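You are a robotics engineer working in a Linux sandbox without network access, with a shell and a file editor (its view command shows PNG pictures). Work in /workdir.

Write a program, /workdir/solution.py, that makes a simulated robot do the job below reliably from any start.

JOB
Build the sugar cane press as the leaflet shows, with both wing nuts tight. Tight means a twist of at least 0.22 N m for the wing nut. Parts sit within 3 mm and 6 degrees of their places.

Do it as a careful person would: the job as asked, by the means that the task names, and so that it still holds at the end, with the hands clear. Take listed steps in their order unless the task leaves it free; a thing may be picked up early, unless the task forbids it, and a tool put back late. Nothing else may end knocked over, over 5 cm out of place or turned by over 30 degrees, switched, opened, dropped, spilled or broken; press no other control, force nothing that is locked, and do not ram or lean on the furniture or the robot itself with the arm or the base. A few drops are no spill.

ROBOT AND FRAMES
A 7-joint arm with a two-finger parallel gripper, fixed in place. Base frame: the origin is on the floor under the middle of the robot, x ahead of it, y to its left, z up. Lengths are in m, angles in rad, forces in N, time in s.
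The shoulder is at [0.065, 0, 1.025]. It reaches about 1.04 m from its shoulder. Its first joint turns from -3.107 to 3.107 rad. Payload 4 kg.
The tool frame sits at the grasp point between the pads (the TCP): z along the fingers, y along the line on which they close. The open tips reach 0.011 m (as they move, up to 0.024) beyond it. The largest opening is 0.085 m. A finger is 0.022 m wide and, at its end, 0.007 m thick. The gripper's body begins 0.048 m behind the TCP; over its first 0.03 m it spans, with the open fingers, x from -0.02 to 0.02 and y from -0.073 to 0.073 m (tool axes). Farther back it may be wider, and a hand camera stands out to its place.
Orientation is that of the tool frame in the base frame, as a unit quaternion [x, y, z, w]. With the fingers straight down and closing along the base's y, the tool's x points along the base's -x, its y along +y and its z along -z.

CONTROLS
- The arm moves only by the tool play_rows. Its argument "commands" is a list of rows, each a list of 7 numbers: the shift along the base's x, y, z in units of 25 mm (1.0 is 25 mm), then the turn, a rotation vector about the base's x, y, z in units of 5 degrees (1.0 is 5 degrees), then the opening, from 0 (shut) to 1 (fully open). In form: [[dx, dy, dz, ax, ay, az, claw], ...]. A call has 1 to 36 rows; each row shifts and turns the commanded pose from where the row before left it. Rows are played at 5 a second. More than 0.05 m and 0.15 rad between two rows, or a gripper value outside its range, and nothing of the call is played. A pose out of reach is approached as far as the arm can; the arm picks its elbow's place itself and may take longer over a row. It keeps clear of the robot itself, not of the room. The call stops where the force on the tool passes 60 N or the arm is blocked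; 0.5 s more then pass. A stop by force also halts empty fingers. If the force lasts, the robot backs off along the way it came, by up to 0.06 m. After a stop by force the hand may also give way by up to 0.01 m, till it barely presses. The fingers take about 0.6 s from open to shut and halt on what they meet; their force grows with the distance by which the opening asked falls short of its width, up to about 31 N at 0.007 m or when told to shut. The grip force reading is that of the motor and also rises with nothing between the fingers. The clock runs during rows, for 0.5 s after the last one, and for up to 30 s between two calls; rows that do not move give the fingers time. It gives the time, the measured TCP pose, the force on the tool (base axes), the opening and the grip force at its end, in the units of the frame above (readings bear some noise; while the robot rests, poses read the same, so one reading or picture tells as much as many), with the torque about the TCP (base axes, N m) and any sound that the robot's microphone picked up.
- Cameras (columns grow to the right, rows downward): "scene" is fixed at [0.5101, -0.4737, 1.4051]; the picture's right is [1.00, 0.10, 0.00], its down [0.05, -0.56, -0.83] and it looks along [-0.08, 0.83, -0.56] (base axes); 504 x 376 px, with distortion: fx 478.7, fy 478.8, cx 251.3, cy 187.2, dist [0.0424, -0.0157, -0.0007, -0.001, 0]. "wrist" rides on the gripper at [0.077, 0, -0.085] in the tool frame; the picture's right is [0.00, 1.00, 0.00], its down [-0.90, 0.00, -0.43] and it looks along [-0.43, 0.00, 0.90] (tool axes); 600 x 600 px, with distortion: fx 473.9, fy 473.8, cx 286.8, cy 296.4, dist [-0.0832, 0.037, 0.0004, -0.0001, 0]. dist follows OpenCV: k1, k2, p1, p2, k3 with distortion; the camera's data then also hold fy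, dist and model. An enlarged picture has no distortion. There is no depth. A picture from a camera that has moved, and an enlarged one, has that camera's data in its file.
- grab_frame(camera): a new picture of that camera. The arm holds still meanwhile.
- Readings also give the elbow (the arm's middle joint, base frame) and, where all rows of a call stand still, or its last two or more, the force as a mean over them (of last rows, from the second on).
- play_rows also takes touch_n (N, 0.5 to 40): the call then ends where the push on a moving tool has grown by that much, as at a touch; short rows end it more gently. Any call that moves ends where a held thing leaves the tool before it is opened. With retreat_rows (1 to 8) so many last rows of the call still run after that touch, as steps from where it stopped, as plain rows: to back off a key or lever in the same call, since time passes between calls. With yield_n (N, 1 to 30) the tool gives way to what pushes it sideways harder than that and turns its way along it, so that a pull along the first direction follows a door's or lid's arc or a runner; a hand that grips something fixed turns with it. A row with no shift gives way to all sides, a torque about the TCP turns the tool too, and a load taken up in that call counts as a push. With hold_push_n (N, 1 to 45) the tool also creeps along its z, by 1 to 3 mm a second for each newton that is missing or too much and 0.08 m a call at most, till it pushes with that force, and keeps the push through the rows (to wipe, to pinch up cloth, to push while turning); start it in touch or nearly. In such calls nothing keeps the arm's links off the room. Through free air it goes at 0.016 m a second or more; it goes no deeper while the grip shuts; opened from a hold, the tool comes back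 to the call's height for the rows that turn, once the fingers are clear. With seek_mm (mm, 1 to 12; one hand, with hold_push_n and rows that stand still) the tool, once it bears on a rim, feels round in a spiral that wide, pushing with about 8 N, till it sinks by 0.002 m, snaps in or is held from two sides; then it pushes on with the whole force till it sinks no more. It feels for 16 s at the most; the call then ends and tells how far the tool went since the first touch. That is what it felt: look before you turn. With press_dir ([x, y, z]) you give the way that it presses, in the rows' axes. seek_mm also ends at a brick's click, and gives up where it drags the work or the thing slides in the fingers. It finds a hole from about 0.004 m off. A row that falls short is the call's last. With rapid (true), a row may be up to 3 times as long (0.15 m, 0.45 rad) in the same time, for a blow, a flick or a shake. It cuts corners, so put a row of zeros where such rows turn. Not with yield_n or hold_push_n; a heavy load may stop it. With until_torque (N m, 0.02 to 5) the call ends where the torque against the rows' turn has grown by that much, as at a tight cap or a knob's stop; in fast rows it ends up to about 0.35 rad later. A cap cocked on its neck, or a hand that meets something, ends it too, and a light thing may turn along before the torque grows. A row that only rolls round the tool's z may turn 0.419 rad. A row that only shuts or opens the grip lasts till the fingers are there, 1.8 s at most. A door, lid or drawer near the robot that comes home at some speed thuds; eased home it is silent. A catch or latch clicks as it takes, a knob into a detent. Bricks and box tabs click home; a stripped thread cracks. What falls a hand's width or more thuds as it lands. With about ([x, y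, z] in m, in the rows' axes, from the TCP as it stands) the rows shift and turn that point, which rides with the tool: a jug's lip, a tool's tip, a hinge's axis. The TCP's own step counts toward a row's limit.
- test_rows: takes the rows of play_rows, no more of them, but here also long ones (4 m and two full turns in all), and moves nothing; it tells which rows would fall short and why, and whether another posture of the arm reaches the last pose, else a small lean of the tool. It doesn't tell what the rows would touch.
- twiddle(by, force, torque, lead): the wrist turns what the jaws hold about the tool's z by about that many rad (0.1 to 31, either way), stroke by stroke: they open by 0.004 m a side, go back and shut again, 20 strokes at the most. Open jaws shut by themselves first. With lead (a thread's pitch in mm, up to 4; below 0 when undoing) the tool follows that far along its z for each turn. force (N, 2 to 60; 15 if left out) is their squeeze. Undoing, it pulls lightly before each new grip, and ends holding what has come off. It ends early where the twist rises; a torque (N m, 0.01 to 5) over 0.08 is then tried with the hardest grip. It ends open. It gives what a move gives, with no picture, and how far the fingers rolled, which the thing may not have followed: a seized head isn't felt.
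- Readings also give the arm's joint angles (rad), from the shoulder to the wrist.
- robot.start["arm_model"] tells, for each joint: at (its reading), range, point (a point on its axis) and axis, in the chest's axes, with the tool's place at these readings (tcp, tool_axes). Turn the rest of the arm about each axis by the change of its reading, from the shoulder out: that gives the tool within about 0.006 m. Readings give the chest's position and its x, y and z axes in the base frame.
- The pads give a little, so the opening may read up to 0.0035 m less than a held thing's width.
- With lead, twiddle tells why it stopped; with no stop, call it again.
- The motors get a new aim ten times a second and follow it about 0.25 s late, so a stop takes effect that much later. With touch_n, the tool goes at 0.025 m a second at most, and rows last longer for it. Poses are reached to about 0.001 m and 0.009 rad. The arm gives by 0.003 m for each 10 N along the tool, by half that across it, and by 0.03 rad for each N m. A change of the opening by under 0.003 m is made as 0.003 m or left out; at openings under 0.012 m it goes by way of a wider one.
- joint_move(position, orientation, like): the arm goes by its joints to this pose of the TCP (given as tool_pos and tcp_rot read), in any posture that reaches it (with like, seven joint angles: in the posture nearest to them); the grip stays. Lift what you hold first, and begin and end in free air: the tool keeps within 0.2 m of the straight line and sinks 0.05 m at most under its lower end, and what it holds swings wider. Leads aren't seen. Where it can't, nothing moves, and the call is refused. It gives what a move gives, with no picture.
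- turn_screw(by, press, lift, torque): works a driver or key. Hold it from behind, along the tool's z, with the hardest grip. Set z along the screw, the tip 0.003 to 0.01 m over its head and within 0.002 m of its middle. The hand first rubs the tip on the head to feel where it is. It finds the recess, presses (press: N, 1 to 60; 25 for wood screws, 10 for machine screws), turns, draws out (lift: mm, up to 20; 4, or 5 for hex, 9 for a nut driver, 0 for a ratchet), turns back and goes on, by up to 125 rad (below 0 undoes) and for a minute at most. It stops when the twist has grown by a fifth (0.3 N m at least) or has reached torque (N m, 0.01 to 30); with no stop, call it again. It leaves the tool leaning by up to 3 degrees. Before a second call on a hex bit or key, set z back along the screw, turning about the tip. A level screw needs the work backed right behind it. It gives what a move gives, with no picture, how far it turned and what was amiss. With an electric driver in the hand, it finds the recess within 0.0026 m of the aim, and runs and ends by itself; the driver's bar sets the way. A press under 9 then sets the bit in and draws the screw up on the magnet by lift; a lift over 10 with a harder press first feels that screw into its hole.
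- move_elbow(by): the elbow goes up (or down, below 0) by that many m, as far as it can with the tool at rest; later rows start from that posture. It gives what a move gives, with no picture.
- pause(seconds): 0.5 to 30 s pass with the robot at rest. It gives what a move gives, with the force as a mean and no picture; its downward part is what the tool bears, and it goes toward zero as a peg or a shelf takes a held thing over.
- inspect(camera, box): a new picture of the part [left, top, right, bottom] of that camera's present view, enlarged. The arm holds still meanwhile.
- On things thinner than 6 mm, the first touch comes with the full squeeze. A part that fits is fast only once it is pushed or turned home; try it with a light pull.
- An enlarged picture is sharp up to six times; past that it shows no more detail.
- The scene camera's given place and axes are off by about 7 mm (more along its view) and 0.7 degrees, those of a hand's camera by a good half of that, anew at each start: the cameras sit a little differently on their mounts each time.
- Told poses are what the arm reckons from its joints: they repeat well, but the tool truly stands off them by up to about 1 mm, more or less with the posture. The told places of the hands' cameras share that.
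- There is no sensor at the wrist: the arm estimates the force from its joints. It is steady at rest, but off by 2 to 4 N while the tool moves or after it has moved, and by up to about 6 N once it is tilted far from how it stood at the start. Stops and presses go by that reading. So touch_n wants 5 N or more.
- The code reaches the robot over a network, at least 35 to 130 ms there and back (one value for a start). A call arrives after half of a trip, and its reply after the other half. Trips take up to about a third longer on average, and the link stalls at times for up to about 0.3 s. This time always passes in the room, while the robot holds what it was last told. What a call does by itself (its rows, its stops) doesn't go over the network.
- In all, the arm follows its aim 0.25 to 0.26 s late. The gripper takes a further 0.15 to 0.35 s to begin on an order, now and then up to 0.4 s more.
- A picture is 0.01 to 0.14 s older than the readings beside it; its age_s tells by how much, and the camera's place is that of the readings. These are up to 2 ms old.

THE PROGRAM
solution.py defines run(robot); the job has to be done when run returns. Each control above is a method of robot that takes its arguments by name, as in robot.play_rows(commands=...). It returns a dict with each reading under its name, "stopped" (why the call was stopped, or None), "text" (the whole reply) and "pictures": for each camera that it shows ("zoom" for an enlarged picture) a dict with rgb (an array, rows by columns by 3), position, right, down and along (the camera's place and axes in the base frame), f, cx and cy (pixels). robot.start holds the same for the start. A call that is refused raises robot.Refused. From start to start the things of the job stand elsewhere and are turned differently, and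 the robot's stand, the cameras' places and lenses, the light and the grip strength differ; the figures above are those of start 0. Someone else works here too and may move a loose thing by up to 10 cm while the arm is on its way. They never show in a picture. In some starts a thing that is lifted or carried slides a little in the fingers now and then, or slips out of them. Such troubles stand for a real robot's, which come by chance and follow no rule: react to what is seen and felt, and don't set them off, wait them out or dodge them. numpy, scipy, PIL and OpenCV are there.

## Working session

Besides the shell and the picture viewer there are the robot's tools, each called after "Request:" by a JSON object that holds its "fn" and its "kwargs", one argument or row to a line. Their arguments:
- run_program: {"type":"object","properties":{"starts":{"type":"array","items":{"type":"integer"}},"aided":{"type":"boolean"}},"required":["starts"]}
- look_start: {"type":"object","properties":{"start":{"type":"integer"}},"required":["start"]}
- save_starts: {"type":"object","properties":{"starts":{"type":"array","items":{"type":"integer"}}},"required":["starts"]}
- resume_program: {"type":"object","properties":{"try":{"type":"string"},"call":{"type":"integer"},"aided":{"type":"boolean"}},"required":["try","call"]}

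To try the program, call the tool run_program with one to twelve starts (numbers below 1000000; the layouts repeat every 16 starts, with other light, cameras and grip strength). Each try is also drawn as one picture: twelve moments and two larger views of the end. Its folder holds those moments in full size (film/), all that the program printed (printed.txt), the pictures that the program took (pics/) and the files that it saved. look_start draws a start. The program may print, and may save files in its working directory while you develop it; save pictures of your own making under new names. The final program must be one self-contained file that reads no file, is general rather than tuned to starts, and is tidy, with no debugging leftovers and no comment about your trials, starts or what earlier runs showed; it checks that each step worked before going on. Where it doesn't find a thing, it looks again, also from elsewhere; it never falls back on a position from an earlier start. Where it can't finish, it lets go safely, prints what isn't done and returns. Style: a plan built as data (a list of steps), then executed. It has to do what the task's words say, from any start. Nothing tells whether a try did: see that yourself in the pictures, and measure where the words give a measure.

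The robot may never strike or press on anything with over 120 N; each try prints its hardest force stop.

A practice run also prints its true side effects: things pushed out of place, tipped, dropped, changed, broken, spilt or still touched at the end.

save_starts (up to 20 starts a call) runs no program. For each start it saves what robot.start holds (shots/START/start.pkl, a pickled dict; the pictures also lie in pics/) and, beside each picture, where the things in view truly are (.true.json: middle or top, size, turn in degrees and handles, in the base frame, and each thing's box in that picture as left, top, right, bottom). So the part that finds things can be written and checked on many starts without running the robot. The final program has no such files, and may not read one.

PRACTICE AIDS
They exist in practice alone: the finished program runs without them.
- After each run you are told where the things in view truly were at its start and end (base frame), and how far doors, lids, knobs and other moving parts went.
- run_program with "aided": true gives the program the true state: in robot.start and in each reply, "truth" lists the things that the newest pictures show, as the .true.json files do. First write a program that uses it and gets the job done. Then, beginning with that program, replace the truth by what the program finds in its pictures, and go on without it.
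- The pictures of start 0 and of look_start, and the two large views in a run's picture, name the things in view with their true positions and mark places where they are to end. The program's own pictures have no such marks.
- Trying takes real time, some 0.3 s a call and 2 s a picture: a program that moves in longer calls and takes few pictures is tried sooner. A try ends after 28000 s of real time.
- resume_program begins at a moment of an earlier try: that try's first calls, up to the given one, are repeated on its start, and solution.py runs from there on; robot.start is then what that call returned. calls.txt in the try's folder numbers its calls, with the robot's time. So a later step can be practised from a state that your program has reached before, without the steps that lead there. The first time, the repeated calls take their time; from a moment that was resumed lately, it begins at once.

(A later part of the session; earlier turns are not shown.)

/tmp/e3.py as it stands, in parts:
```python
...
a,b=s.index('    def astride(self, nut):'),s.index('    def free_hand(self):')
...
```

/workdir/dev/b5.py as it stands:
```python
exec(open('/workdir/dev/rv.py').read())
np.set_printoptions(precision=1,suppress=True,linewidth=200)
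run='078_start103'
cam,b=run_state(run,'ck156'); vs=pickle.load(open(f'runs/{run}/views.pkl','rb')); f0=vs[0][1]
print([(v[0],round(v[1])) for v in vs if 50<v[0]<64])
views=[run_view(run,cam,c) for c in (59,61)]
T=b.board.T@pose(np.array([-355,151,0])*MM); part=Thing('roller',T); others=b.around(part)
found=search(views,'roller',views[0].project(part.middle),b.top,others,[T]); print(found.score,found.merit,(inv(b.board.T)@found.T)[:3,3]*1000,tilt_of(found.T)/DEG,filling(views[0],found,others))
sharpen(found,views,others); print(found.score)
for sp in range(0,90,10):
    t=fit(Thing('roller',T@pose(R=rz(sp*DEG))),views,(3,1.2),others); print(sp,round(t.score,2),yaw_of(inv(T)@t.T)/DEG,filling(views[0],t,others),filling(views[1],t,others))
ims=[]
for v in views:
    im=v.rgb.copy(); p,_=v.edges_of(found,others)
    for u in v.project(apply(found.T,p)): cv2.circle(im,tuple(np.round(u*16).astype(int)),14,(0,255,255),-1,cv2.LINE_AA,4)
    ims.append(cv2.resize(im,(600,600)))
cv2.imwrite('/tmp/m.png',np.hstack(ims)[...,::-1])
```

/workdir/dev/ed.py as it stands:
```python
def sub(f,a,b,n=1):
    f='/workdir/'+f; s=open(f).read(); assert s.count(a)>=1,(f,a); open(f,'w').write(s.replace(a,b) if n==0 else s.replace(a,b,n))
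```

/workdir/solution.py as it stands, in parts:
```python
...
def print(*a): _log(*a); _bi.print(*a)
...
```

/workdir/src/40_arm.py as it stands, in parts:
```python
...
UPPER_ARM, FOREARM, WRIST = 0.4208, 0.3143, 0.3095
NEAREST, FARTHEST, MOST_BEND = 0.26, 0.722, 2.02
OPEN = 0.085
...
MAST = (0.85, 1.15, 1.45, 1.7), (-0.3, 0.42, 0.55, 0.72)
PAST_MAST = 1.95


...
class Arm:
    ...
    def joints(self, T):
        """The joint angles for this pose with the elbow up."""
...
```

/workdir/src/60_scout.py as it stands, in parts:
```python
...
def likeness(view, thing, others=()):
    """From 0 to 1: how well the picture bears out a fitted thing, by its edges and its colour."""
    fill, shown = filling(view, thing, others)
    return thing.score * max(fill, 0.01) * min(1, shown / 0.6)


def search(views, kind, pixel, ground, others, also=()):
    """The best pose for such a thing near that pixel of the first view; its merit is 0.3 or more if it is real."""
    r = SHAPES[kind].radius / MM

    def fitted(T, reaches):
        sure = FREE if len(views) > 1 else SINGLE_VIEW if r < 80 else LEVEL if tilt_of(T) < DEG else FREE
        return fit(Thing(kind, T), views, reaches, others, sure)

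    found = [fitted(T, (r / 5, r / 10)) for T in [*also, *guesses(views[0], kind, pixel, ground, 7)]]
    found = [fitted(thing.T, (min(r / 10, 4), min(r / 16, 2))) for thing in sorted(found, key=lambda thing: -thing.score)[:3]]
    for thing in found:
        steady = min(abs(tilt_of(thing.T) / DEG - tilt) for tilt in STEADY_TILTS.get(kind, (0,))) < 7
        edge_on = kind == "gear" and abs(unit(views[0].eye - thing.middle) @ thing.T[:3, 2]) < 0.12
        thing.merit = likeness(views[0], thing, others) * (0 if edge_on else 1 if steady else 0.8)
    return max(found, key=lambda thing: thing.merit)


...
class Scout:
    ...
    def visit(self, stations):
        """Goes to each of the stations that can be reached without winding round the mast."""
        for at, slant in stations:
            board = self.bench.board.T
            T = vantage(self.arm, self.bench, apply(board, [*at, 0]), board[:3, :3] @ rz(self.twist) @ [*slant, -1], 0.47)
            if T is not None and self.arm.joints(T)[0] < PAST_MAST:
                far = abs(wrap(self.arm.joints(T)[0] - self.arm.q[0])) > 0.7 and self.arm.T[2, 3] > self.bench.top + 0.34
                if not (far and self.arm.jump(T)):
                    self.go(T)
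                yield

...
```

View /tmp/m.png

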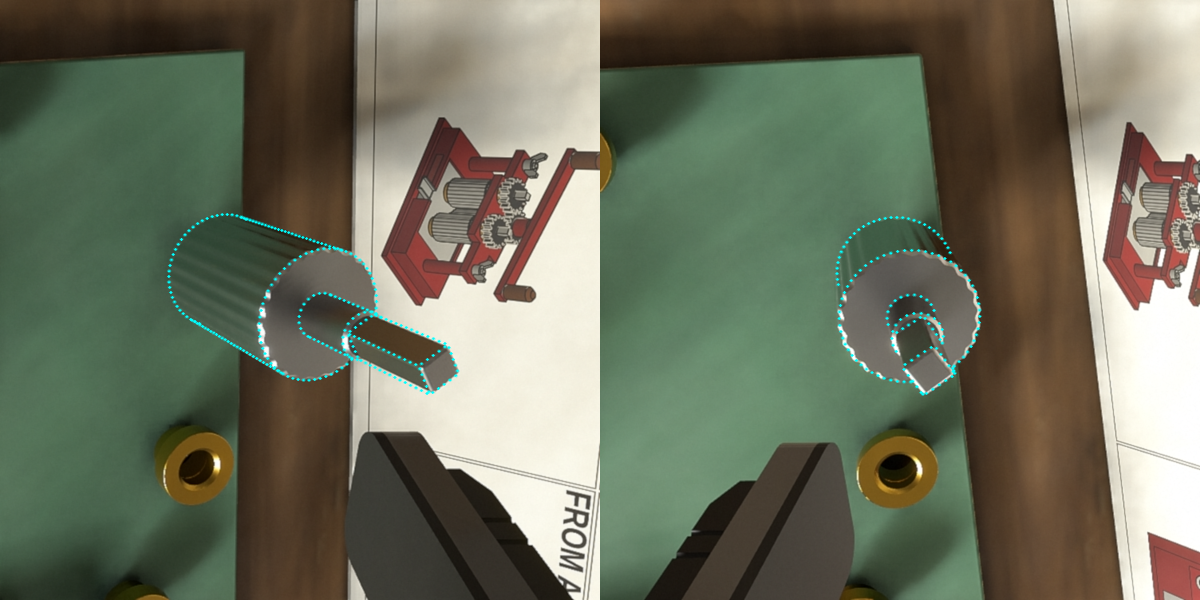

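```bash
cd /workdir; python3 - <<'E'
exec(open('/workdir/dev/ed.py').read())
sub('src/60_scout.py','''        thing.merit = likeness(views[0], thing, others) * (0 if edge_on else 1 if steady else 0.8)''','''        thing.merit = np.mean([likeness(view, thing, others) for view in views]) * (0 if edge_on else 1 if steady else 0.8)''')
sub('src/60_scout.py','''            if T is not None and self.arm.joints(T)[0] < PAST_MAST:''','''            if T is not None and abs(self.arm.joints(T)[0]) < MOST_SWING:''')
sub('src/60_scout.py','''without winding round the mast."""''','''without winding the arm round its stand."""''')
sub('src/40_arm.py','''PAST_MAST = 1.95
''','')
sub('src/40_arm.py','''NEAREST, FARTHEST, MOST_BEND = 0.26, 0.722, 2.02''','''NEAREST, FARTHEST, MOST_BEND, MOST_SWING = 0.26, 0.722, 2.02, 1.95''')
E
python3 dev/build.py; python3 dev/b5.py | sed -n 2,3p; rm -rf src_v10; cp -r src src_v10; cat src/10_geometry.py src/20_shapes.py src/55_grips.py
```

```text
2131 lines
0.4578309449244566 0.27453874427843905 [-354.4  151.2    0.1] 0.17670112113456365 (np.float64(0.3726889234505827), np.float64(1.0))
0.4599399867268509
# ---------------------------------------------------------------- geometry
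MM = 0.001
DEG = np.pi / 180
EYE = np.eye(3)
UP = EYE[2]
DOWN = np.diag([-1.0, 1.0, -1.0])
inv = np.linalg.inv
norm = np.linalg.norm


def rot(vector):
    return cv2.Rodrigues(np.array(vector, float))[0]


def rx(angle):
    return rot([angle, 0, 0])


def ry(angle):
    return rot([0, angle, 0])


def rz(angle):
    return rot([0, 0, angle])


def rotvec(R):
    return Rotation.from_matrix(R[:3, :3]).as_rotvec()


def pose(t=(0, 0, 0), R=EYE):
    T = np.eye(4)
    T[:3, :3], T[:3, 3] = R, t
    return T


def mean_pose(poses):
    poses = np.array(poses)
    return pose(poses[:, :3, 3].mean(0), Rotation.from_matrix(poses[:, :3, :3]).mean().as_matrix())


def apply(T, points):
    return np.asarray(points, float) @ T[:3, :3].T + T[:3, 3]


def apply_each(poses, points):
    return points @ poses[:, :3, :3].transpose(0, 2, 1) + poses[:, None, :3, 3]


def shifted(T, by):
    return pose(T[:3, 3] + by, T[:3, :3])


def turned(T, R, about):
    return pose(R @ (T[:3, 3] - about) + about, R @ T[:3, :3])


def unit(v):
    return v / np.maximum(norm(v, axis=-1, keepdims=True), 1e-12)


def wrap(angle, period=2 * np.pi):
    return (angle + period / 2) % period - period / 2


def yaw_of(T):
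    return np.arctan2(T[1, 0] - T[0, 1], T[0, 0] + T[1, 1])


def tilt_of(T):
    return np.arccos(np.clip(T[2, 2], -1, 1))


def between(a, b):
    return np.arccos(np.clip(a @ b, -1, 1))


def swing(a, b, most=np.pi):
    """The shortest rotation that takes direction a to direction b, or toward it by that much at most."""
    return rot(unit(np.cross(a, b)) * min(between(a, b), most))


def circle(r, x=0.0, y=0.0, n=40):
    a = np.arange(n) * 2 * np.pi / n
    return np.c_[x + r * np.cos(a), y + r * np.sin(a)]


def rect(w, h, x=0.0, y=0.0):
    return np.array([[-w, -h], [w, -h], [w, h], [-w, h]]) / 2 + [x, y]


def along_loop(loop, step):
    """Points about a step apart on a closed line, and the line's direction at each."""
    ends = np.roll(loop, -1, 0)
    counts = np.maximum(1, np.round(norm(ends - loop, axis=1) / step + 0.0137)).astype(int)
    side = np.repeat(np.arange(len(loop)), counts)
    share = np.concatenate([(np.arange(n) + 0.5) / n for n in counts])[:, None]
    return loop[side] + share * (ends - loop)[side], unit(ends - loop)[side]


class Solid:
    """A body made from a flat figure. Given in mm, kept in m."""

    def __init__(self, loops, low, high, frame):
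        self.loops = [np.array(loop, float) * MM for loop in loops]
        self.low, self.high = np.array(low) * MM, np.array(high) * MM
        self.frame = pose(frame[:3, 3] * MM, frame[:3, :3])
        self.into = inv(self.frame)

    @cached_property
    def field(self):
        corner = self.loops[0].min(0)
        cell = max(np.ptp(self.loops[0], axis=0).max() / 400, 0.08 * MM)
        corner = corner - 30 * cell
        size = ((self.loops[0].max(0) - corner) / cell).astype(int) + 30
        mask = np.zeros(size[::-1], np.uint8)
        cv2.fillPoly(mask, [np.round((p - corner) / cell * 16).astype(np.int32) for p in self.loops], 1, shift=4)
        signed = cv2.distanceTransform(1 - mask, cv2.DIST_L2, 5) - cv2.distanceTransform(mask, cv2.DIST_L2, 5)
        return corner, cell, size, (signed + mask * 1.5) * cell

    def flat_distance(self, u, v):
        corner, cell, size, signed = self.field
        u, v = (u - corner[0]) / cell + 0.5, (v - corner[1]) / cell + 0.5
        i, j = np.clip(u, 0, size[0] - 1), np.clip(v, 0, size[1] - 1)
        inner = signed[j.astype(int), i.astype(int)]
        return np.maximum(inner, 0.7 * inner) + cell * np.hypot(u - i, v - j)

    def hides(self, points, eye):
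        """Which of the points are out of sight of the eye because of this body."""
        p = apply(self.into, points)
        ray = unit(apply(self.into, eye) - p)
        ray[np.abs(ray) < 1e-9] = 1e-9
        a, b = (self.low - p) / ray, (self.high - p) / ray
        enter, leave = np.maximum(np.minimum(a, b).max(1), 0.4 * MM), np.maximum(a, b).min(1)
        hidden = leave > enter
        if hidden.any():
            t = enter[hidden, None] + (leave - enter)[hidden, None] * np.linspace(0.1, 0.99, 14) ** 1.7
            hidden[hidden] = self.distance(p[hidden, None] + t[..., None] * ray[hidden, None]).min(1) < -0.1 * MM
        return hidden


class Slab(Solid):
    """An outline with holes, drawn out along z."""

    def __init__(self, outline, z0, z1, holes=(), frame=pose()):
        outline = np.array(outline, float)
        super().__init__([outline, *holes], [*outline.min(0), z0], [*outline.max(0), z1], frame)

    def distance(self, p):
        side = self.flat_distance(p[..., 0], p[..., 1])
        end = np.maximum(self.low[2] - p[..., 2], p[..., 2] - self.high[2])
        return np.where((side > 0) & (end > 0), np.hypot(side, end), np.maximum(side, end))

    def edges(self, step):
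        z0, z1 = self.low[2], self.high[2]
        n = max(1, round((z1 - z0) / step + 0.0137))
        for loop in self.loops:
            p, t = along_loop(loop, step)
            for z in (z0, z1):
                yield np.c_[p, np.full(len(p), z)], np.c_[t, np.zeros(len(p))]
            if len(loop) < 16:
                z = z0 + (np.arange(n) + 0.5) / n * (z1 - z0)
                yield np.c_[np.repeat(loop, n, 0), np.tile(z, len(loop))], np.tile(UP, (n * len(loop), 1))

    def limbs(self, eye, step):
        return []


class Lathe(Solid):
    """A profile of (radius, z) points, spun about z."""

    def __init__(self, profile, frame=pose()):
        self.profile = np.array(profile, float)
        r, z = self.profile.T
        figure = np.c_[np.where(r == 0, -3, r), z]
        super().__init__([figure], [-r.max(), -r.max(), z.min()], [r.max(), r.max(), z.max()], frame)
        self.profile *= MM

    def distance(self, p):
        return self.flat_distance(np.hypot(p[..., 0], p[..., 1]), p[..., 2])

    def edges(self, step):
        for r, z in self.profile[self.profile[:, 0] > 0]:
            c = circle(1, n=max(16, round(2 * np.pi * r / step)))
            yield np.c_[c * r, np.full(len(c), z)], np.c_[-c[:, 1], c[:, 0], np.zeros(len(c))]

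    def limbs(self, eye, step):
        """The outlines of the round sides, which shift with the eye."""
        for (r0, z0), (r1, z1) in zip(self.profile, self.profile[1:]):
            if r0 == r1 and z1 > z0 and norm(eye[:2]) > 1.5 * r0:
                n = max(2, round((z1 - z0) / step + 0.0137))
                z = z0 + (np.arange(n) + 0.5) / n * (z1 - z0)
                for side in (1, -1):
                    a = np.arctan2(eye[1], eye[0]) + side * np.arccos(r0 / norm(eye[:2]))
                    yield np.c_[np.full(n, r0 * np.cos(a)), np.full(n, r0 * np.sin(a)), z], np.tile(UP, (n, 1))


def box(x0, x1, y0, y1, z0, z1):
    return Slab(rect(x1 - x0, y1 - y0, (x0 + x1) / 2, (y0 + y1) / 2), z0, z1)


class Shape:
    """Solids that make up one rigid part."""

    def __init__(self, solids, step, folds=1):
        self.solids, self.step, self.folds = solids, step * MM, folds
        self.points, self.tangents = self.gather(lambda s: s.edges(self.step))
        self.low, self.high = self.points.min(0), self.points.max(0)
        self.middle = (self.low + self.high) / 2
        self.radius = norm(self.points - self.middle, axis=1).max()

    def gather(self, lines_of):
        lines = [(apply(s.frame, p), t @ s.frame[:3, :3].T) for s in self.solids for p, t in lines_of(s)]
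        return [np.concatenate([np.zeros((0, 3))] + [line[k] for line in lines]) for k in (0, 1)]

    def lines(self, eye):
        p, t = self.gather(lambda s: s.limbs(apply(s.into, eye), self.step))
        return np.r_[self.points, p], np.r_[self.tangents, t]

    def distance(self, points):
        return np.min([s.distance(apply(s.into, points)) for s in self.solids], 0)

    def hides(self, points, eye):
        hidden = np.zeros(len(points), bool)
        for s in self.solids:
            hidden[~hidden] = s.hides(points[~hidden], eye)
        return hidden


class Thing:
    """A shape at a place."""

    def __init__(self, kind, T, shape=None):
        self.kind, self.T, self.shape = kind, T, shape or SHAPES[kind]
        self.score, self.merit = 0.0, 1.0

    @property
    def middle(self):
        return apply(self.T, self.shape.middle)

    @property
    def points(self):
        return apply(self.T, self.shape.points)

    def distance(self, points):
        return self.shape.distance(apply(inv(self.T), points))

    def hides(self, points, eye):
        into = inv(self.T)
        return self.shape.hides(apply(into, points), apply(into, eye))


# ---------------------------------------------------------------- the kit and the hand (mm)
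KING, LEFT, RIGHT = (0, 15.55), (-31.11, -15.55), (31.11, -15.55)
AXLES, STUDS = (KING, LEFT, RIGHT), ((-92, 0), (92, 0))


def gear_outline():
    angles = (np.arange(16)[:, None] * 22.5 + [-7.7, -2.45, 2.45, 7.7]).ravel() * DEG
    return np.tile([19, 24.35, 24.35, 19], 16)[:, None] * np.c_[np.cos(angles), np.sin(angles)]


def plate_outline():
    half = [(106, 15), (52, 15), (52, 34), (-52, 34), (-52, 15), (-106, 15)]
    return half + [(-x, -y) for x, y in half]


def peg(x, y, *profile):
    return Lathe([(0, profile[0][1]), *profile, (0, profile[-1][1])], pose([x, y, 0]))


WING = [(7.1, 2.3), (12, 4), (19, 14), (17.9, 21.6), (12, 21.6), (6.6, 11.9)]
BORES = [circle(10.8, *at) for at in AXLES]
SHAPES = {
    "base": Shape([box(-125, 125, -62, 62, 0, 7.9), Slab(rect(223.4, 111.8), 7.9, 32.4, [rect(131.8, 100)]),
                   Slab(rect(131.8, 100), 7.9, 28.6, BORES), box(-11, 11, -82, -56, 24, 31)]
                  + [peg(*at, (9.5, 32.4), (9.5, 99.2), (3.9, 99.5), (3.9, 124.5), (3, 125.7)) for at in STUDS], 3),
    "bush": Shape([Lathe([(7.3, 0), (9.2, 0), (10.4, 1.2), (10.4, 11.6), (15, 11.6), (15, 19.6), (8.85, 19.6),
                          (7.3, 18.1)])], 1.5, 0),
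    "roller": Shape([peg(0, 0, (5.5, 0), (7, 1.5), (7, 18.2), (20.5, 18.2), (20.5, 77.9), (7, 77.9), (7, 98.8)),
                     Slab(rect(9.4, 9.4), 99.8, 127.7)], 2, 4),
    "plate": Shape([Slab(plate_outline(), 0, 12, BORES + [circle(4.63, *at, 20) for at in STUDS])], 3),
    "nut": Shape([Lathe([(4.3, 0), (8.45, 0), (8.45, 11.9), (4.3, 11.9)])]
                 + [Slab(WING, -1.65, 1.65, frame=pose(R=rz(a) @ rx(np.pi / 2))) for a in (0, np.pi)], 1.2, 2),
    "gear": Shape([Slab(gear_outline(), 0, 12, [rect(10.23, 10.23)])], 1.5, 4),
    "bar": Shape([box(-124, 124, -8.8, 8.8, 20, 30), peg(0, 0, (13, 0), (13, 20))]
                 + [peg(x, 0, (10.9, 30), (10.9, 65), (6, 70)) for x in (-113, 113)], 3, 2),
    "board": Shape([box(-430, 430, -170, 170, -12, 0)], 8, 2),
    "leaflet": Shape([Slab(rect(420, 304, 0, 152), -3, 0, frame=pose(R=rx(61 * DEG))), box(-210, 210, 8, 175, 0, 2)], 8),
    "holders": Shape([Slab(rect(32.4, 192, -200, -20), 0, 20, [circle(7.4, -200, y, 20) for y in (-100, -20, 60)]),
                      box(-86, -74, -131, -99, 0, 20), box(74, 86, -131, -99, 0, 20), box(-74, 74, -99, -91, 0, 8),
                      box(190, 350, 101, 129, 0, 8)], 4),
}


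def open_fingers():
    """The pads of the wide open hand and their backs, in the tool frame."""
    half = np.r_[[[11, -26.4]], circle(4.6, 6.4, 6.4, 12)[:4]]
    return Shape([Slab(np.r_[half, half[::-1] * [-1, 1]], *sorted(side * np.array(layer)), frame=pose(R=rx(np.pi / 2)))
                  for side in (1, -1) for layer in ((42.7, 44.2), (44.2, 49.3))], 1)


def fingertip(gap):
    """How far the tips reach beyond the TCP at this opening."""
    return np.interp(gap, [0.013, 0.030, 0.047, 0.068, 0.085], [0.0243, 0.0237, 0.022, 0.0173, 0.011])


def hand_boxes(gap):
    """The hand in the tool frame, as boxes: four for the fingers, two for their links, then the knuckles and the rest."""
    g, tip = gap / 2 / MM, fingertip(gap) / MM
    right = [(-11, 11, g, g + 7.5, tip - 38, tip), (-8, 8, g + 7.5, g + 14, tip - 40, tip - 7),
             (-14, 14, g, g + 31, tip - 60, tip - 39)]
    pairs = [b for x0, x1, y0, y1, z0, z1 in right for b in ((x0, x1, y0, y1, z0, z1), (x0, x1, -y1, -y0, z0, z1))]
    return pairs + [(-20, 20, -73, 73, -106, tip - 59), (-56, -32, -16, 16, -124, -87), (66, 100, -20, 20, -140, -87),
                    (30, 79, -45, 45, -172, -140), (-42, 42, -42, 42, -350, -106)]


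@lru_cache(None)
def hand_shape(gap_mm):
    """What the fingers and the palm hide from the hand camera."""
    fingers = [box(*(np.array(b) + [-1, 1, -0.3, 0.3, -1, 1])) for b in hand_boxes(gap_mm * MM)[:6]]
    return Shape(fingers + [box(-20, 20, -40, 40, -106, -48)], 50)


@lru_cache(None)
def hand_points(gap_mm, coarse=1):
    """Points on the hand's skin, and the room that each one needs."""
    points, room = [], []
    for n, limits in enumerate(hand_boxes(gap_mm * MM)):
        step = coarse * (4.5 if n < 4 else 9 if n < 6 else 16)
        axes = [np.linspace(a, b, int((b - a) / step) + 2) for a, b in np.reshape(limits, (3, 2))]
        grid = np.stack(np.meshgrid(*axes, indexing="ij"), -1)
        if n == 6:
            grid[..., 1] *= np.interp(limits[5] - grid[..., 2], [0, 30], [31 + gap_mm / 2, 66 + gap_mm / 12]) / 73
        skin = np.ones(grid.shape[:3], bool)
        skin[1:-1, 1:-1, 1:-1] = False
        points.append(grid[skin] * MM)
        room.append(np.full(skin.sum(), 0 if n < 4 else 3 * MM if n < 6 else 7 * MM))
    return np.concatenate(points), np.concatenate(room)


# ---------------------------------------------------------------- choosing grips
class Site(NamedTuple):
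    """Where the pads can pinch a part, in mm and degrees."""
    middle: tuple       # midway between the pads
    span: tuple         # from one pad to the other
    length: float       # of the lines of touch, along the part's axis
    depth: float        # how far the tips should pass the middle
    turns: tuple = ()   # at which it repeats round the axis; none for all round
    cost: float = 0.0


class Rest(NamedTuple):
    """A way in which a part lies on the board, in degrees."""
    tilt: float
    slack: float        # let go this far off it, the part still falls into it
    cost: float = 0.0
    turns: tuple = ()


# A part is fitted by its first site, with the hand along its axis.
SITES = {
    "bush": [Site((0, 0, 15.6), (0, 30, 0), 8, 3), Site((0, 0, 5.5), (0, 20.8, 0), 9, 3, cost=0.5),
             Site((0, 9, 9.8), (0, 0, 19.6), 0, 4, cost=2)],
    "roller": [Site((0, 0, 119), (0, 9.6, 0), 17, 9, (0, 90, 180, 270)), Site((0, 0, 52), (0, 41, 0), 20, 10),
               Site((0, 0, 88), (0, 14, 0), 12, 6, cost=1)],
    "plate": [Site((0, 0, 6), (0, 68, 0), 12, 4, (0, 180)), Site((68, 0, 6), (0, 30, 0), 12, 4, (0, 180)),
              Site((0, 29, 6), (0, 0, 12), 0, 7, (0, 180), 2)],
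    "nut": [Site((0, 0, 17), (37.5, 0, 0), 7, 8.5, (0, 180)), Site((0, 0, 6), (0, 16.9, 0), 10, 3, cost=1),
            Site((0, 6.6, 6), (0, 0, 11.9), 0, 4, cost=0.5), Site((0, 0, 6), (0, 16.9, 11.9), 0, 4, cost=1.5),
            Site((0, 0, 0), (16.9, 0, 0), 0, 2, (0, 180), 2)],
    "gear": [Site((0, 0, 6), (0, 48.1, 0), 12, 3.5, tuple(np.arange(16) * 22.5 + 11.25)),
             Site((0, 15, 6), (0, 0, 12), 0, 5, cost=1)],
    "bar": [Site((0, 0, 25), (0, 18, 0), 10, 4, (0, 180)), Site((26, 0, 25), (0, 0, 10), 0, 6, (0, 180)),
            Site((113, 0, 52), (21.8, 0, 0), 20, 6, (0, 180))],
}
RESTS = {
    "bush": [Rest(0, 16), Rest(70, 20, 4)],
    "roller": [Rest(0, 0), Rest(90, 0, 5)],
    "plate": [Rest(0, 40)],
    "nut": [Rest(0, 35), Rest(90, 8, 10, (90, 270)), Rest(123, 36, 20, (90, 270))],
    "gear": [Rest(0, 40)],
    "bar": [Rest(0, 6), Rest(92, 0, 25, (90, 270))],
}
PLAYS = (6 * MM, 4.5 * MM, 3 * MM)
MOST_LEAN = 60 * DEG


class Grip(NamedTuple):
    """The tool's pose in a part's frame, the width between the pads and their play on each side when open."""
    T: np.ndarray
    width: float
    play: float = PLAYS[-1]

    @property
    def opening(self):
        return min(OPEN, self.width + 2 * self.play)


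def way_out(T):
    """The direction nearest to straight up in which the open fingers slide off a part."""
    return unit(UP - T[2, 1] * T[:3, 1])


def way_from_under(T):
    """The level shift that draws the lower finger out from under a part; none unless the hand lies on its side."""
    return -unit(T[:3, 2] * [1, 1, 0]) * 0.018 * (abs(T[2, 1]) > 0.45)


def grip_room(arm, bench, part_pose, grip):
    """The room that the hand has in coming to a part, shutting on it and leaving; below zero if it can't."""
    T = part_pose @ grip.T
    room = 0.01 if arm.reaches(T) and arm.reaches(shifted(T, way_out(T) * 0.015)) else -1.0
    for rise, gap in ((0, grip.opening), (0, grip.width), (0.012, grip.opening), (0.03, grip.opening)):
        if room >= 0:
            room = bench.hand_room(shifted(T, way_out(T) * rise), gap, room)
    return room


def spares(points, gap, play):
    """For each set of points in the tool frame: whether the hand keeps off them as it shuts by that play to that gap."""
    clear, (x, y, z) = True, np.moveaxis(points, -1, 0) / MM
    y = np.abs(y)
    for n, (x0, x1, y0, y1, z0, z1) in enumerate(hand_boxes(gap)):
        if y1 > 0:
            m = 0.8 if n < 4 else 4
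            clear &= ~((x > x0 - m) & (x < x1 + m) & (y > y0) & (y < y1 + play / MM) & (z > z0 - m) & (z < z1 + m)).any(-1)
    return clear


def rests(kind, T):
    """With the tool at this pose in a part's frame: the directions that could be up in putting it down, and their costs."""
    back, closing = -T[:3, 2], T[:3, 1]
    for rest in RESTS[kind]:
        for turn in np.array(rest.turns) * DEG if rest.turns else [np.arctan2(back[1], back[0])]:
            for share in (0, 0.5, 1) if rest.slack else (0,):
                up = rz(turn) @ ry(rest.tilt * DEG) @ UP
                up = swing(up, back, share * rest.slack * DEG) @ up
                if between(up, back) < MOST_LEAN:
                    yield 3 + rest.cost + 1.5 * share ** 2 + (between(up, back) / 0.7) ** 2 + 6 * (up @ closing) ** 2, up


class Pinch:
    """The hand, turned in one way, at a site of a part."""

    def __init__(self, arm, part, site, middle, span, R, fitting):
        self.part, self.site, self.middle, self.span, self.fitting = part, site, middle, span, fitting
        self.width, self.effort = abs(span @ R[:, 1]), np.inf
        spot = apply(part.T, middle)
        T = part.T @ pose(middle + R[:, 2] * (site.depth * MM - fingertip(self.width)), R)
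        leant = arm.leaning(T, spot, 0.017)
        self.T = inv(part.T) @ leant
        if arm.reaches(leant):
            q, lean, slope = arm.joints(leant), between(leant[:3, 2], -UP), np.arcsin(abs(leant[2, 1]))
            askew, lever = between(unit(span), R[:, 1]) + 3 * between(T[:3, 2], leant[:3, 2]), norm((spot - part.middle)[:2])
            self.effort = (site.cost + (lean / 0.7) ** 2 + (slope / 0.4) ** 2 + (askew / 0.4) ** 2 + lever / 0.012
                           + 0.08 * abs(q[6] - arm.q[6]) + 0.03 * q[6] ** 2)

    def best_grip(self, arm, bench, up):
        """The best place for the pads, with its cost; up is as in rests, or None for fitting the part."""
        grid = product((0,), np.arange(-5.6, 0.1, 0.7)) if up is None else product(range(-8, 9, 2), np.arange(-5.6, 10, 0.7))
        shifts = np.array([(aside, 0, deeper) for aside, deeper in grid]) * MM
        touches = [self.middle + self.span * side + UP * self.site.length * MM * along
                   for side in (0.5, -0.5) for along in (-0.4, 0, 0.4)]
        touches = apply(inv(self.T), touches) - shifts[:, None]
        inside = np.minimum(11 * MM - np.abs(touches[..., 0]), fingertip(self.width) - touches[..., 2])
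        cover = np.clip(inside / (4 * MM), 0, 1).reshape(-1, 2, 3).mean(2).min(1)
        points, need = hand_points(round(self.width / MM), 4)
        hands, body = apply(self.T, points + shifts[:, None]), self.part.shape.points
        good, drop = cover > 0.4, np.zeros(len(shifts))
        if up is not None:
            drop = np.maximum((body @ up).min() - (hands @ up - need).min(1) + 1.5 * MM, 0)
            good &= drop < 1.5 * MM
        good[good] = spares(apply(inv(self.T), body) - shifts[good, None], self.width + 1.8 * MM, PLAYS[0])
        if good.any():
            room = bench.room(apply(self.part.T, hands[good]), need, 2 * MM)
            costs = (3 * (1 - cover) + norm(shifts, axis=1) / 0.025 + drop / (2 * MM))[good] + 0.8 * (1 - room / (2 * MM))
            for i in [i for i in np.argsort(costs) if room[i] >= 0][:4]:
                for play in PLAYS:
                    grip = Grip(self.T @ pose(shifts[good][i]), self.width, play)
                    T = self.part.T @ grip.T
                    passed = np.array([apply(inv(shifted(T, way_out(T) * d)), self.part.points) for d in (0.008, 0.018, 0.035)])
                    if grip_room(arm, bench, self.part.T, grip) >= 0 and spares(passed, grip.opening - 3 * MM, 3 * MM).all():
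                        return costs[i] + (PLAYS[0] - play) / (6 * MM), grip
        return np.inf, None


def pinches(arm, part):
    """The ways in which the hand might pinch the part as it lies."""
    up = part.T[2, :3]
    for site in SITES[part.kind]:
        turns = np.array(site.turns) * DEG if site.turns else np.arctan2(up[1], up[0]) + np.arange(0, 360, 15) * DEG
        for turn, sign in product(turns, (1, -1) if site.span[2] else (1,)):
            middle, span = rz(turn) @ site.middle * MM, rz(turn) @ site.span * sign * MM
            slope = abs(between(up, unit(span)) - np.pi / 2)
            for skew in np.arange(0, min(slope, 25 * DEG) + 4 * DEG, 8 * DEG) if site.turns or site.span[2] else (0,):
                y = swing(unit(span), unit(span - up * (up @ span)), skew) @ unit(span)
                x = unit(np.cross(UP if abs(y[2]) < 0.5 else up, y))
                for pitch in np.arange(-180, 180, 7.5) * DEG if slope - skew < 50 * DEG else ():
                    R = np.c_[x, y, np.cross(x, y)] @ ry(pitch)
                    fitting = site is SITES[part.kind][0] and pitch == skew == 0
                    if between(R[:, 2], -up) < MOST_LEAN and (fitting or slope - skew < 18 * DEG):
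                        yield Pinch(arm, part, site, middle, span, R, fitting)


def seating(arm, bench, kind, seat, grip):
    """Of the seat's alike turns, the one that suits this grip best; None if none does."""
    folds, options, best = SHAPES[kind].folds or 24, [], (np.inf, None)
    for k in range(folds):
        S = seat @ pose(R=rz(2 * np.pi * k / folds))
        q = arm.joints(S @ grip.T)
        options.append((0.1 * abs(q[6] - arm.q[6]) + 0.1 * q[6] ** 2, k, S))
    for cost, _, S in sorted(options):
        if cost < best[0] - 0.1:
            leant = arm.leaning(S @ grip.T, S[:3, 3], 0.017) @ inv(grip.T)
            room = grip_room(arm, bench, leant, grip._replace(play=PLAYS[-1]))
            if room >= 0:
                sides = apply(S @ grip.T, [[0, side * (grip.width / 2 + 0.012), 0] for side in (1, -1)])
                best = min(best, (cost + 1 - bench.room(sides, enough=0.015) / 0.015, S), key=lambda option: option[0])
    return best[1]


def free_spots(arm, bench, near):
    """Places on the board, with what each costs: the roomy ones within easy reach first."""
    grid = np.stack(np.meshgrid(np.arange(-0.39, 0.4, 0.02), np.arange(-0.125, 0.13, 0.018), 0), -1).reshape(-1, 3)
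    spots = apply(bench.board.T, grid)
    floor, funnel = (np.concatenate([np.c_[circle(r, n=16), np.full(16, z)] for r, z in rings]) for rings in
                     ([(0.02, 0.011), (0.04, 0.011)], [(0.012, 0.032), (0.02, 0.06), (0.04, 0.09), (0.05, 0.13)]))
    room = np.minimum(bench.room(spots[:, None] + funnel), 3 * bench.room(spots[:, None] + floor))
    reach = norm((spots - arm.shoulder)[:, :2], axis=1)
    cost = 2 - room / 0.015 + (np.maximum(np.abs(reach - 0.49) - 0.09, 0) / 0.06) ** 2 + 2 * norm(spots - near, axis=1)
    above = [tool_pose(spot + UP * 0.17 - 0.02 * unit((spot - arm.shoulder) * [1, 1, 0]), 0) for spot in spots]
    cost += np.minimum([norm(arm.within_reach(T) - T) / 0.005 for T in above], 5)
    cost += sum(1.5 * np.exp(-(norm((spots - place)[:, :2], axis=1) / 0.05) ** 2) for place in bench.awkward)
    return [(cost[i], spots[i]) for i in np.argsort(cost)[:90]]


def resting(arm, bench, kind, grip, up, spots):
    """Where on the board to put down a part held by this grip, with that side up; None if there is no place."""
    body, options, grip = SHAPES[kind].points, [], grip._replace(play=PLAYS[-1])
    points, need = hand_points(round(grip.opening / MM), 4)
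    rest = pose([*-(swing(up, UP) @ SHAPES[kind].middle)[:2], -(body @ up).min()], swing(up, UP))
    hand = rest @ grip.T
    points, need = np.r_[points, points + way_from_under(hand) @ hand[:3, :3]], np.r_[need, need]
    for (cost, spot), heading in product(spots, np.arange(0, 360, 20) * DEG):
        P = pose(spot, rz(heading)) @ rest
        if arm.reaches(P @ grip.T):
            q = arm.joints(P @ grip.T)
            radial, by_mast = abs(P[:2, 2] @ unit((spot - arm.shoulder)[:2])), max(q[0] - MAST[0][1], 0)
            strain = 0.1 * abs(q[6] - arm.q[6]) + 0.05 * q[6] ** 2 + 0.5 * (q[5] - 1.1) ** 2
            options.append((cost + strain + radial + 5 * by_mast, P))
    if not options:
        return None
    costs, poses = map(np.array, zip(*options))
    hands, bodies = apply_each(poses @ grip.T, points), apply_each(poses, body[::len(body) // 100])
    for raised in (hands, bodies):
        raised[..., 2] = np.maximum(raised[..., 2], bench.top + 0.011)
    room = np.minimum(bench.room(hands, need, 0.01), bench.room(bodies, enough=0.01)) - 3 * MM
    overhang = np.maximum(bench.board.shape.low[1] + 0.03 - apply(inv(bench.board.T), bodies)[..., 1].min(1), 0)
    order = [i for i in np.argsort(costs - room / 0.004 + overhang / 0.015) if room[i] >= 0]
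    return next((poses[i] for i in order[:20] if grip_room(arm, bench, shifted(poses[i], UP * 5 * MM), grip) >= 0), None)


def plan_taking(arm, bench, part, seat):
    """A grip for the part, and the side to turn up in putting it down again (None if it can go to the seat at once)."""
    ways = [(pinch.effort + cost, pinch, up) for pinch in pinches(arm, part) if pinch.effort < np.inf
            for cost, up in [*rests(part.kind, pinch.T), *[(0, None)] * int(pinch.fitting and seat is not None)]]
    queue, placeless = [(way[0], n, None) for n, way in enumerate(ways)], Counter()
    heapify(queue)
    with bench.without(part):
        while queue:
            cost, n, grip = heappop(queue)
            _, pinch, up = ways[n]
            if grip is None:
                extra, grip = pinch.best_grip(arm, bench, up)
                if grip:
                    heappush(queue, (cost + 0.7 * extra, n, grip))
            elif up is None:
                if seating(arm, bench, part.kind, seat, grip) is not None:
                    return grip, None
            else:
                lean = tuple(np.round(4 * up @ grip.T[:3, :2]))
                if placeless[lean] < 3 and resting(arm, bench, part.kind, grip, up, free_spots(arm, bench, part.middle)) is not None:
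                    return grip, up
                placeless[lean] += 1
    return None


def rough_grips(part, spot):
    """Ways to shut the fingers anyhow on a part at that spot, down to what it lies on, without swinging a long part round."""
    points, grips = part.points, []
    low = max(points[:, 2].min() + 3 * MM, points[norm((points - spot)[:, :2], axis=1) < 0.025, 2].max(initial=0) - 0.03)
    for pitch, heading in product((0, 25 * DEG), np.arange(0, 360, 15) * DEG):
        tips = pose([*spot[:2], low + 11 * MM * np.sin(pitch)], rz(heading) @ ry(-pitch) @ DOWN)
        x, y, z = apply(inv(tips), points).T
        if ((np.abs(x) < 7 * MM) & (z < -3 * MM)).any():
            y = y[np.abs(x) < 12 * MM]
            grips.append(Grip(inv(part.T) @ tips @ pose([0, y.min() + np.ptp(y) / 2, -fingertip(np.ptp(y))]), np.ptp(y)))
    grips.sort(key=lambda grip: grip.width)
    return [grip for grip in grips if grip.width < min(0.07, grips[0].width + (0.008 if part.shape.radius > 0.04 else 1))
            and spares(apply(inv(grip.T), part.shape.points), grip.width + 3 * MM, 1.5 * MM)]


def plan_dragging(arm, bench, part):
    """For a part that is hemmed in: a rough grip, and a level shift that draws it toward more room; or None."""
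    points = part.points[::3]
    on_table = points[:, 2].min() < bench.top - BOARD_THICKNESS / 2
    walls = [t for t in bench.things if t is not part and (on_table or t is not bench.board)]

    def rooms(shift):
        return [min(0.04, *(t.distance(points + share * shift).min() for t in walls)) for share in (0.3, 0.6, 1)]

    def bother(shift):
        end = part.middle + shift
        by_edge = max(0.07 - bench.front - apply(inv(bench.board.T), end)[1], 0)
        known = any(norm(end - place) < 0.025 for place in bench.awkward)
        return 2 * by_edge + 0.03 * known + 0.15 * abs(norm((end - arm.shoulder)[:2]) - 0.49) - np.mean(rooms(shift))

    shifts = [rz(angle) @ [0.05, 0, 0] for angle in np.arange(0, 360, 15) * DEG]
    shifts = sorted((shift for shift in shifts if min(rooms(shift)) > min(0, *rooms(0)) - MM), key=bother)[:6]
    spots = sorted([part.middle, *points[::len(points) // 16]], key=lambda spot: norm((spot - part.middle)[:2]))
    with bench.without(part):
        grips = (grip for spot in spots for grip in rough_grips(part, spot) if grip_room(arm, bench, part.T, grip) >= 0)
        return next(((grip, shift) for grip in grips for shift in shifts
                     if all(grip_room(arm, bench, shifted(part.T, share * shift), grip) >= 0 for share in (0.5, 1))), None)
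```

```bash
cd /workdir; python3 -m pyflakes solution.py 2>&1 | head; grep -n "open(\|pickle\|truth\|imwrite\|_say\|import " solution.py; awk 'length>130' solution.py | wc -l; python3 - <<'E'
import ast,re
src=open('/workdir/solution.py').read(); t=ast.parse(src)
names=[n.name for n in ast.walk(t) if isinstance(n,(ast.FunctionDef,ast.ClassDef))]
for n in t.body:
    if isinstance(n,ast.Assign):
        names+=[x.id for tg in n.targets for x in ast.walk(tg) if isinstance(x,ast.Name)]
    if isinstance(n,(ast.Import,ast.ImportFrom)): names+=[a.asname or a.name for a in n.names]
print([n for n in names if len(re.findall(r'\b'+n+r'\b',src))<2])
E
```

```text
python3.13: No module named pyflakes
2:from collections import Counter
3:from contextlib import contextmanager, suppress
4:from copy import copy
5:from functools import cached_property, lru_cache
6:from heapq import heapify, heappop, heappush
7:from itertools import product
8:from typing import NamedTuple
10:import cv2
11:import numpy as np
12:from scipy.optimize import least_squares
13:from scipy.spatial.transform import Rotation
2
['run']
```

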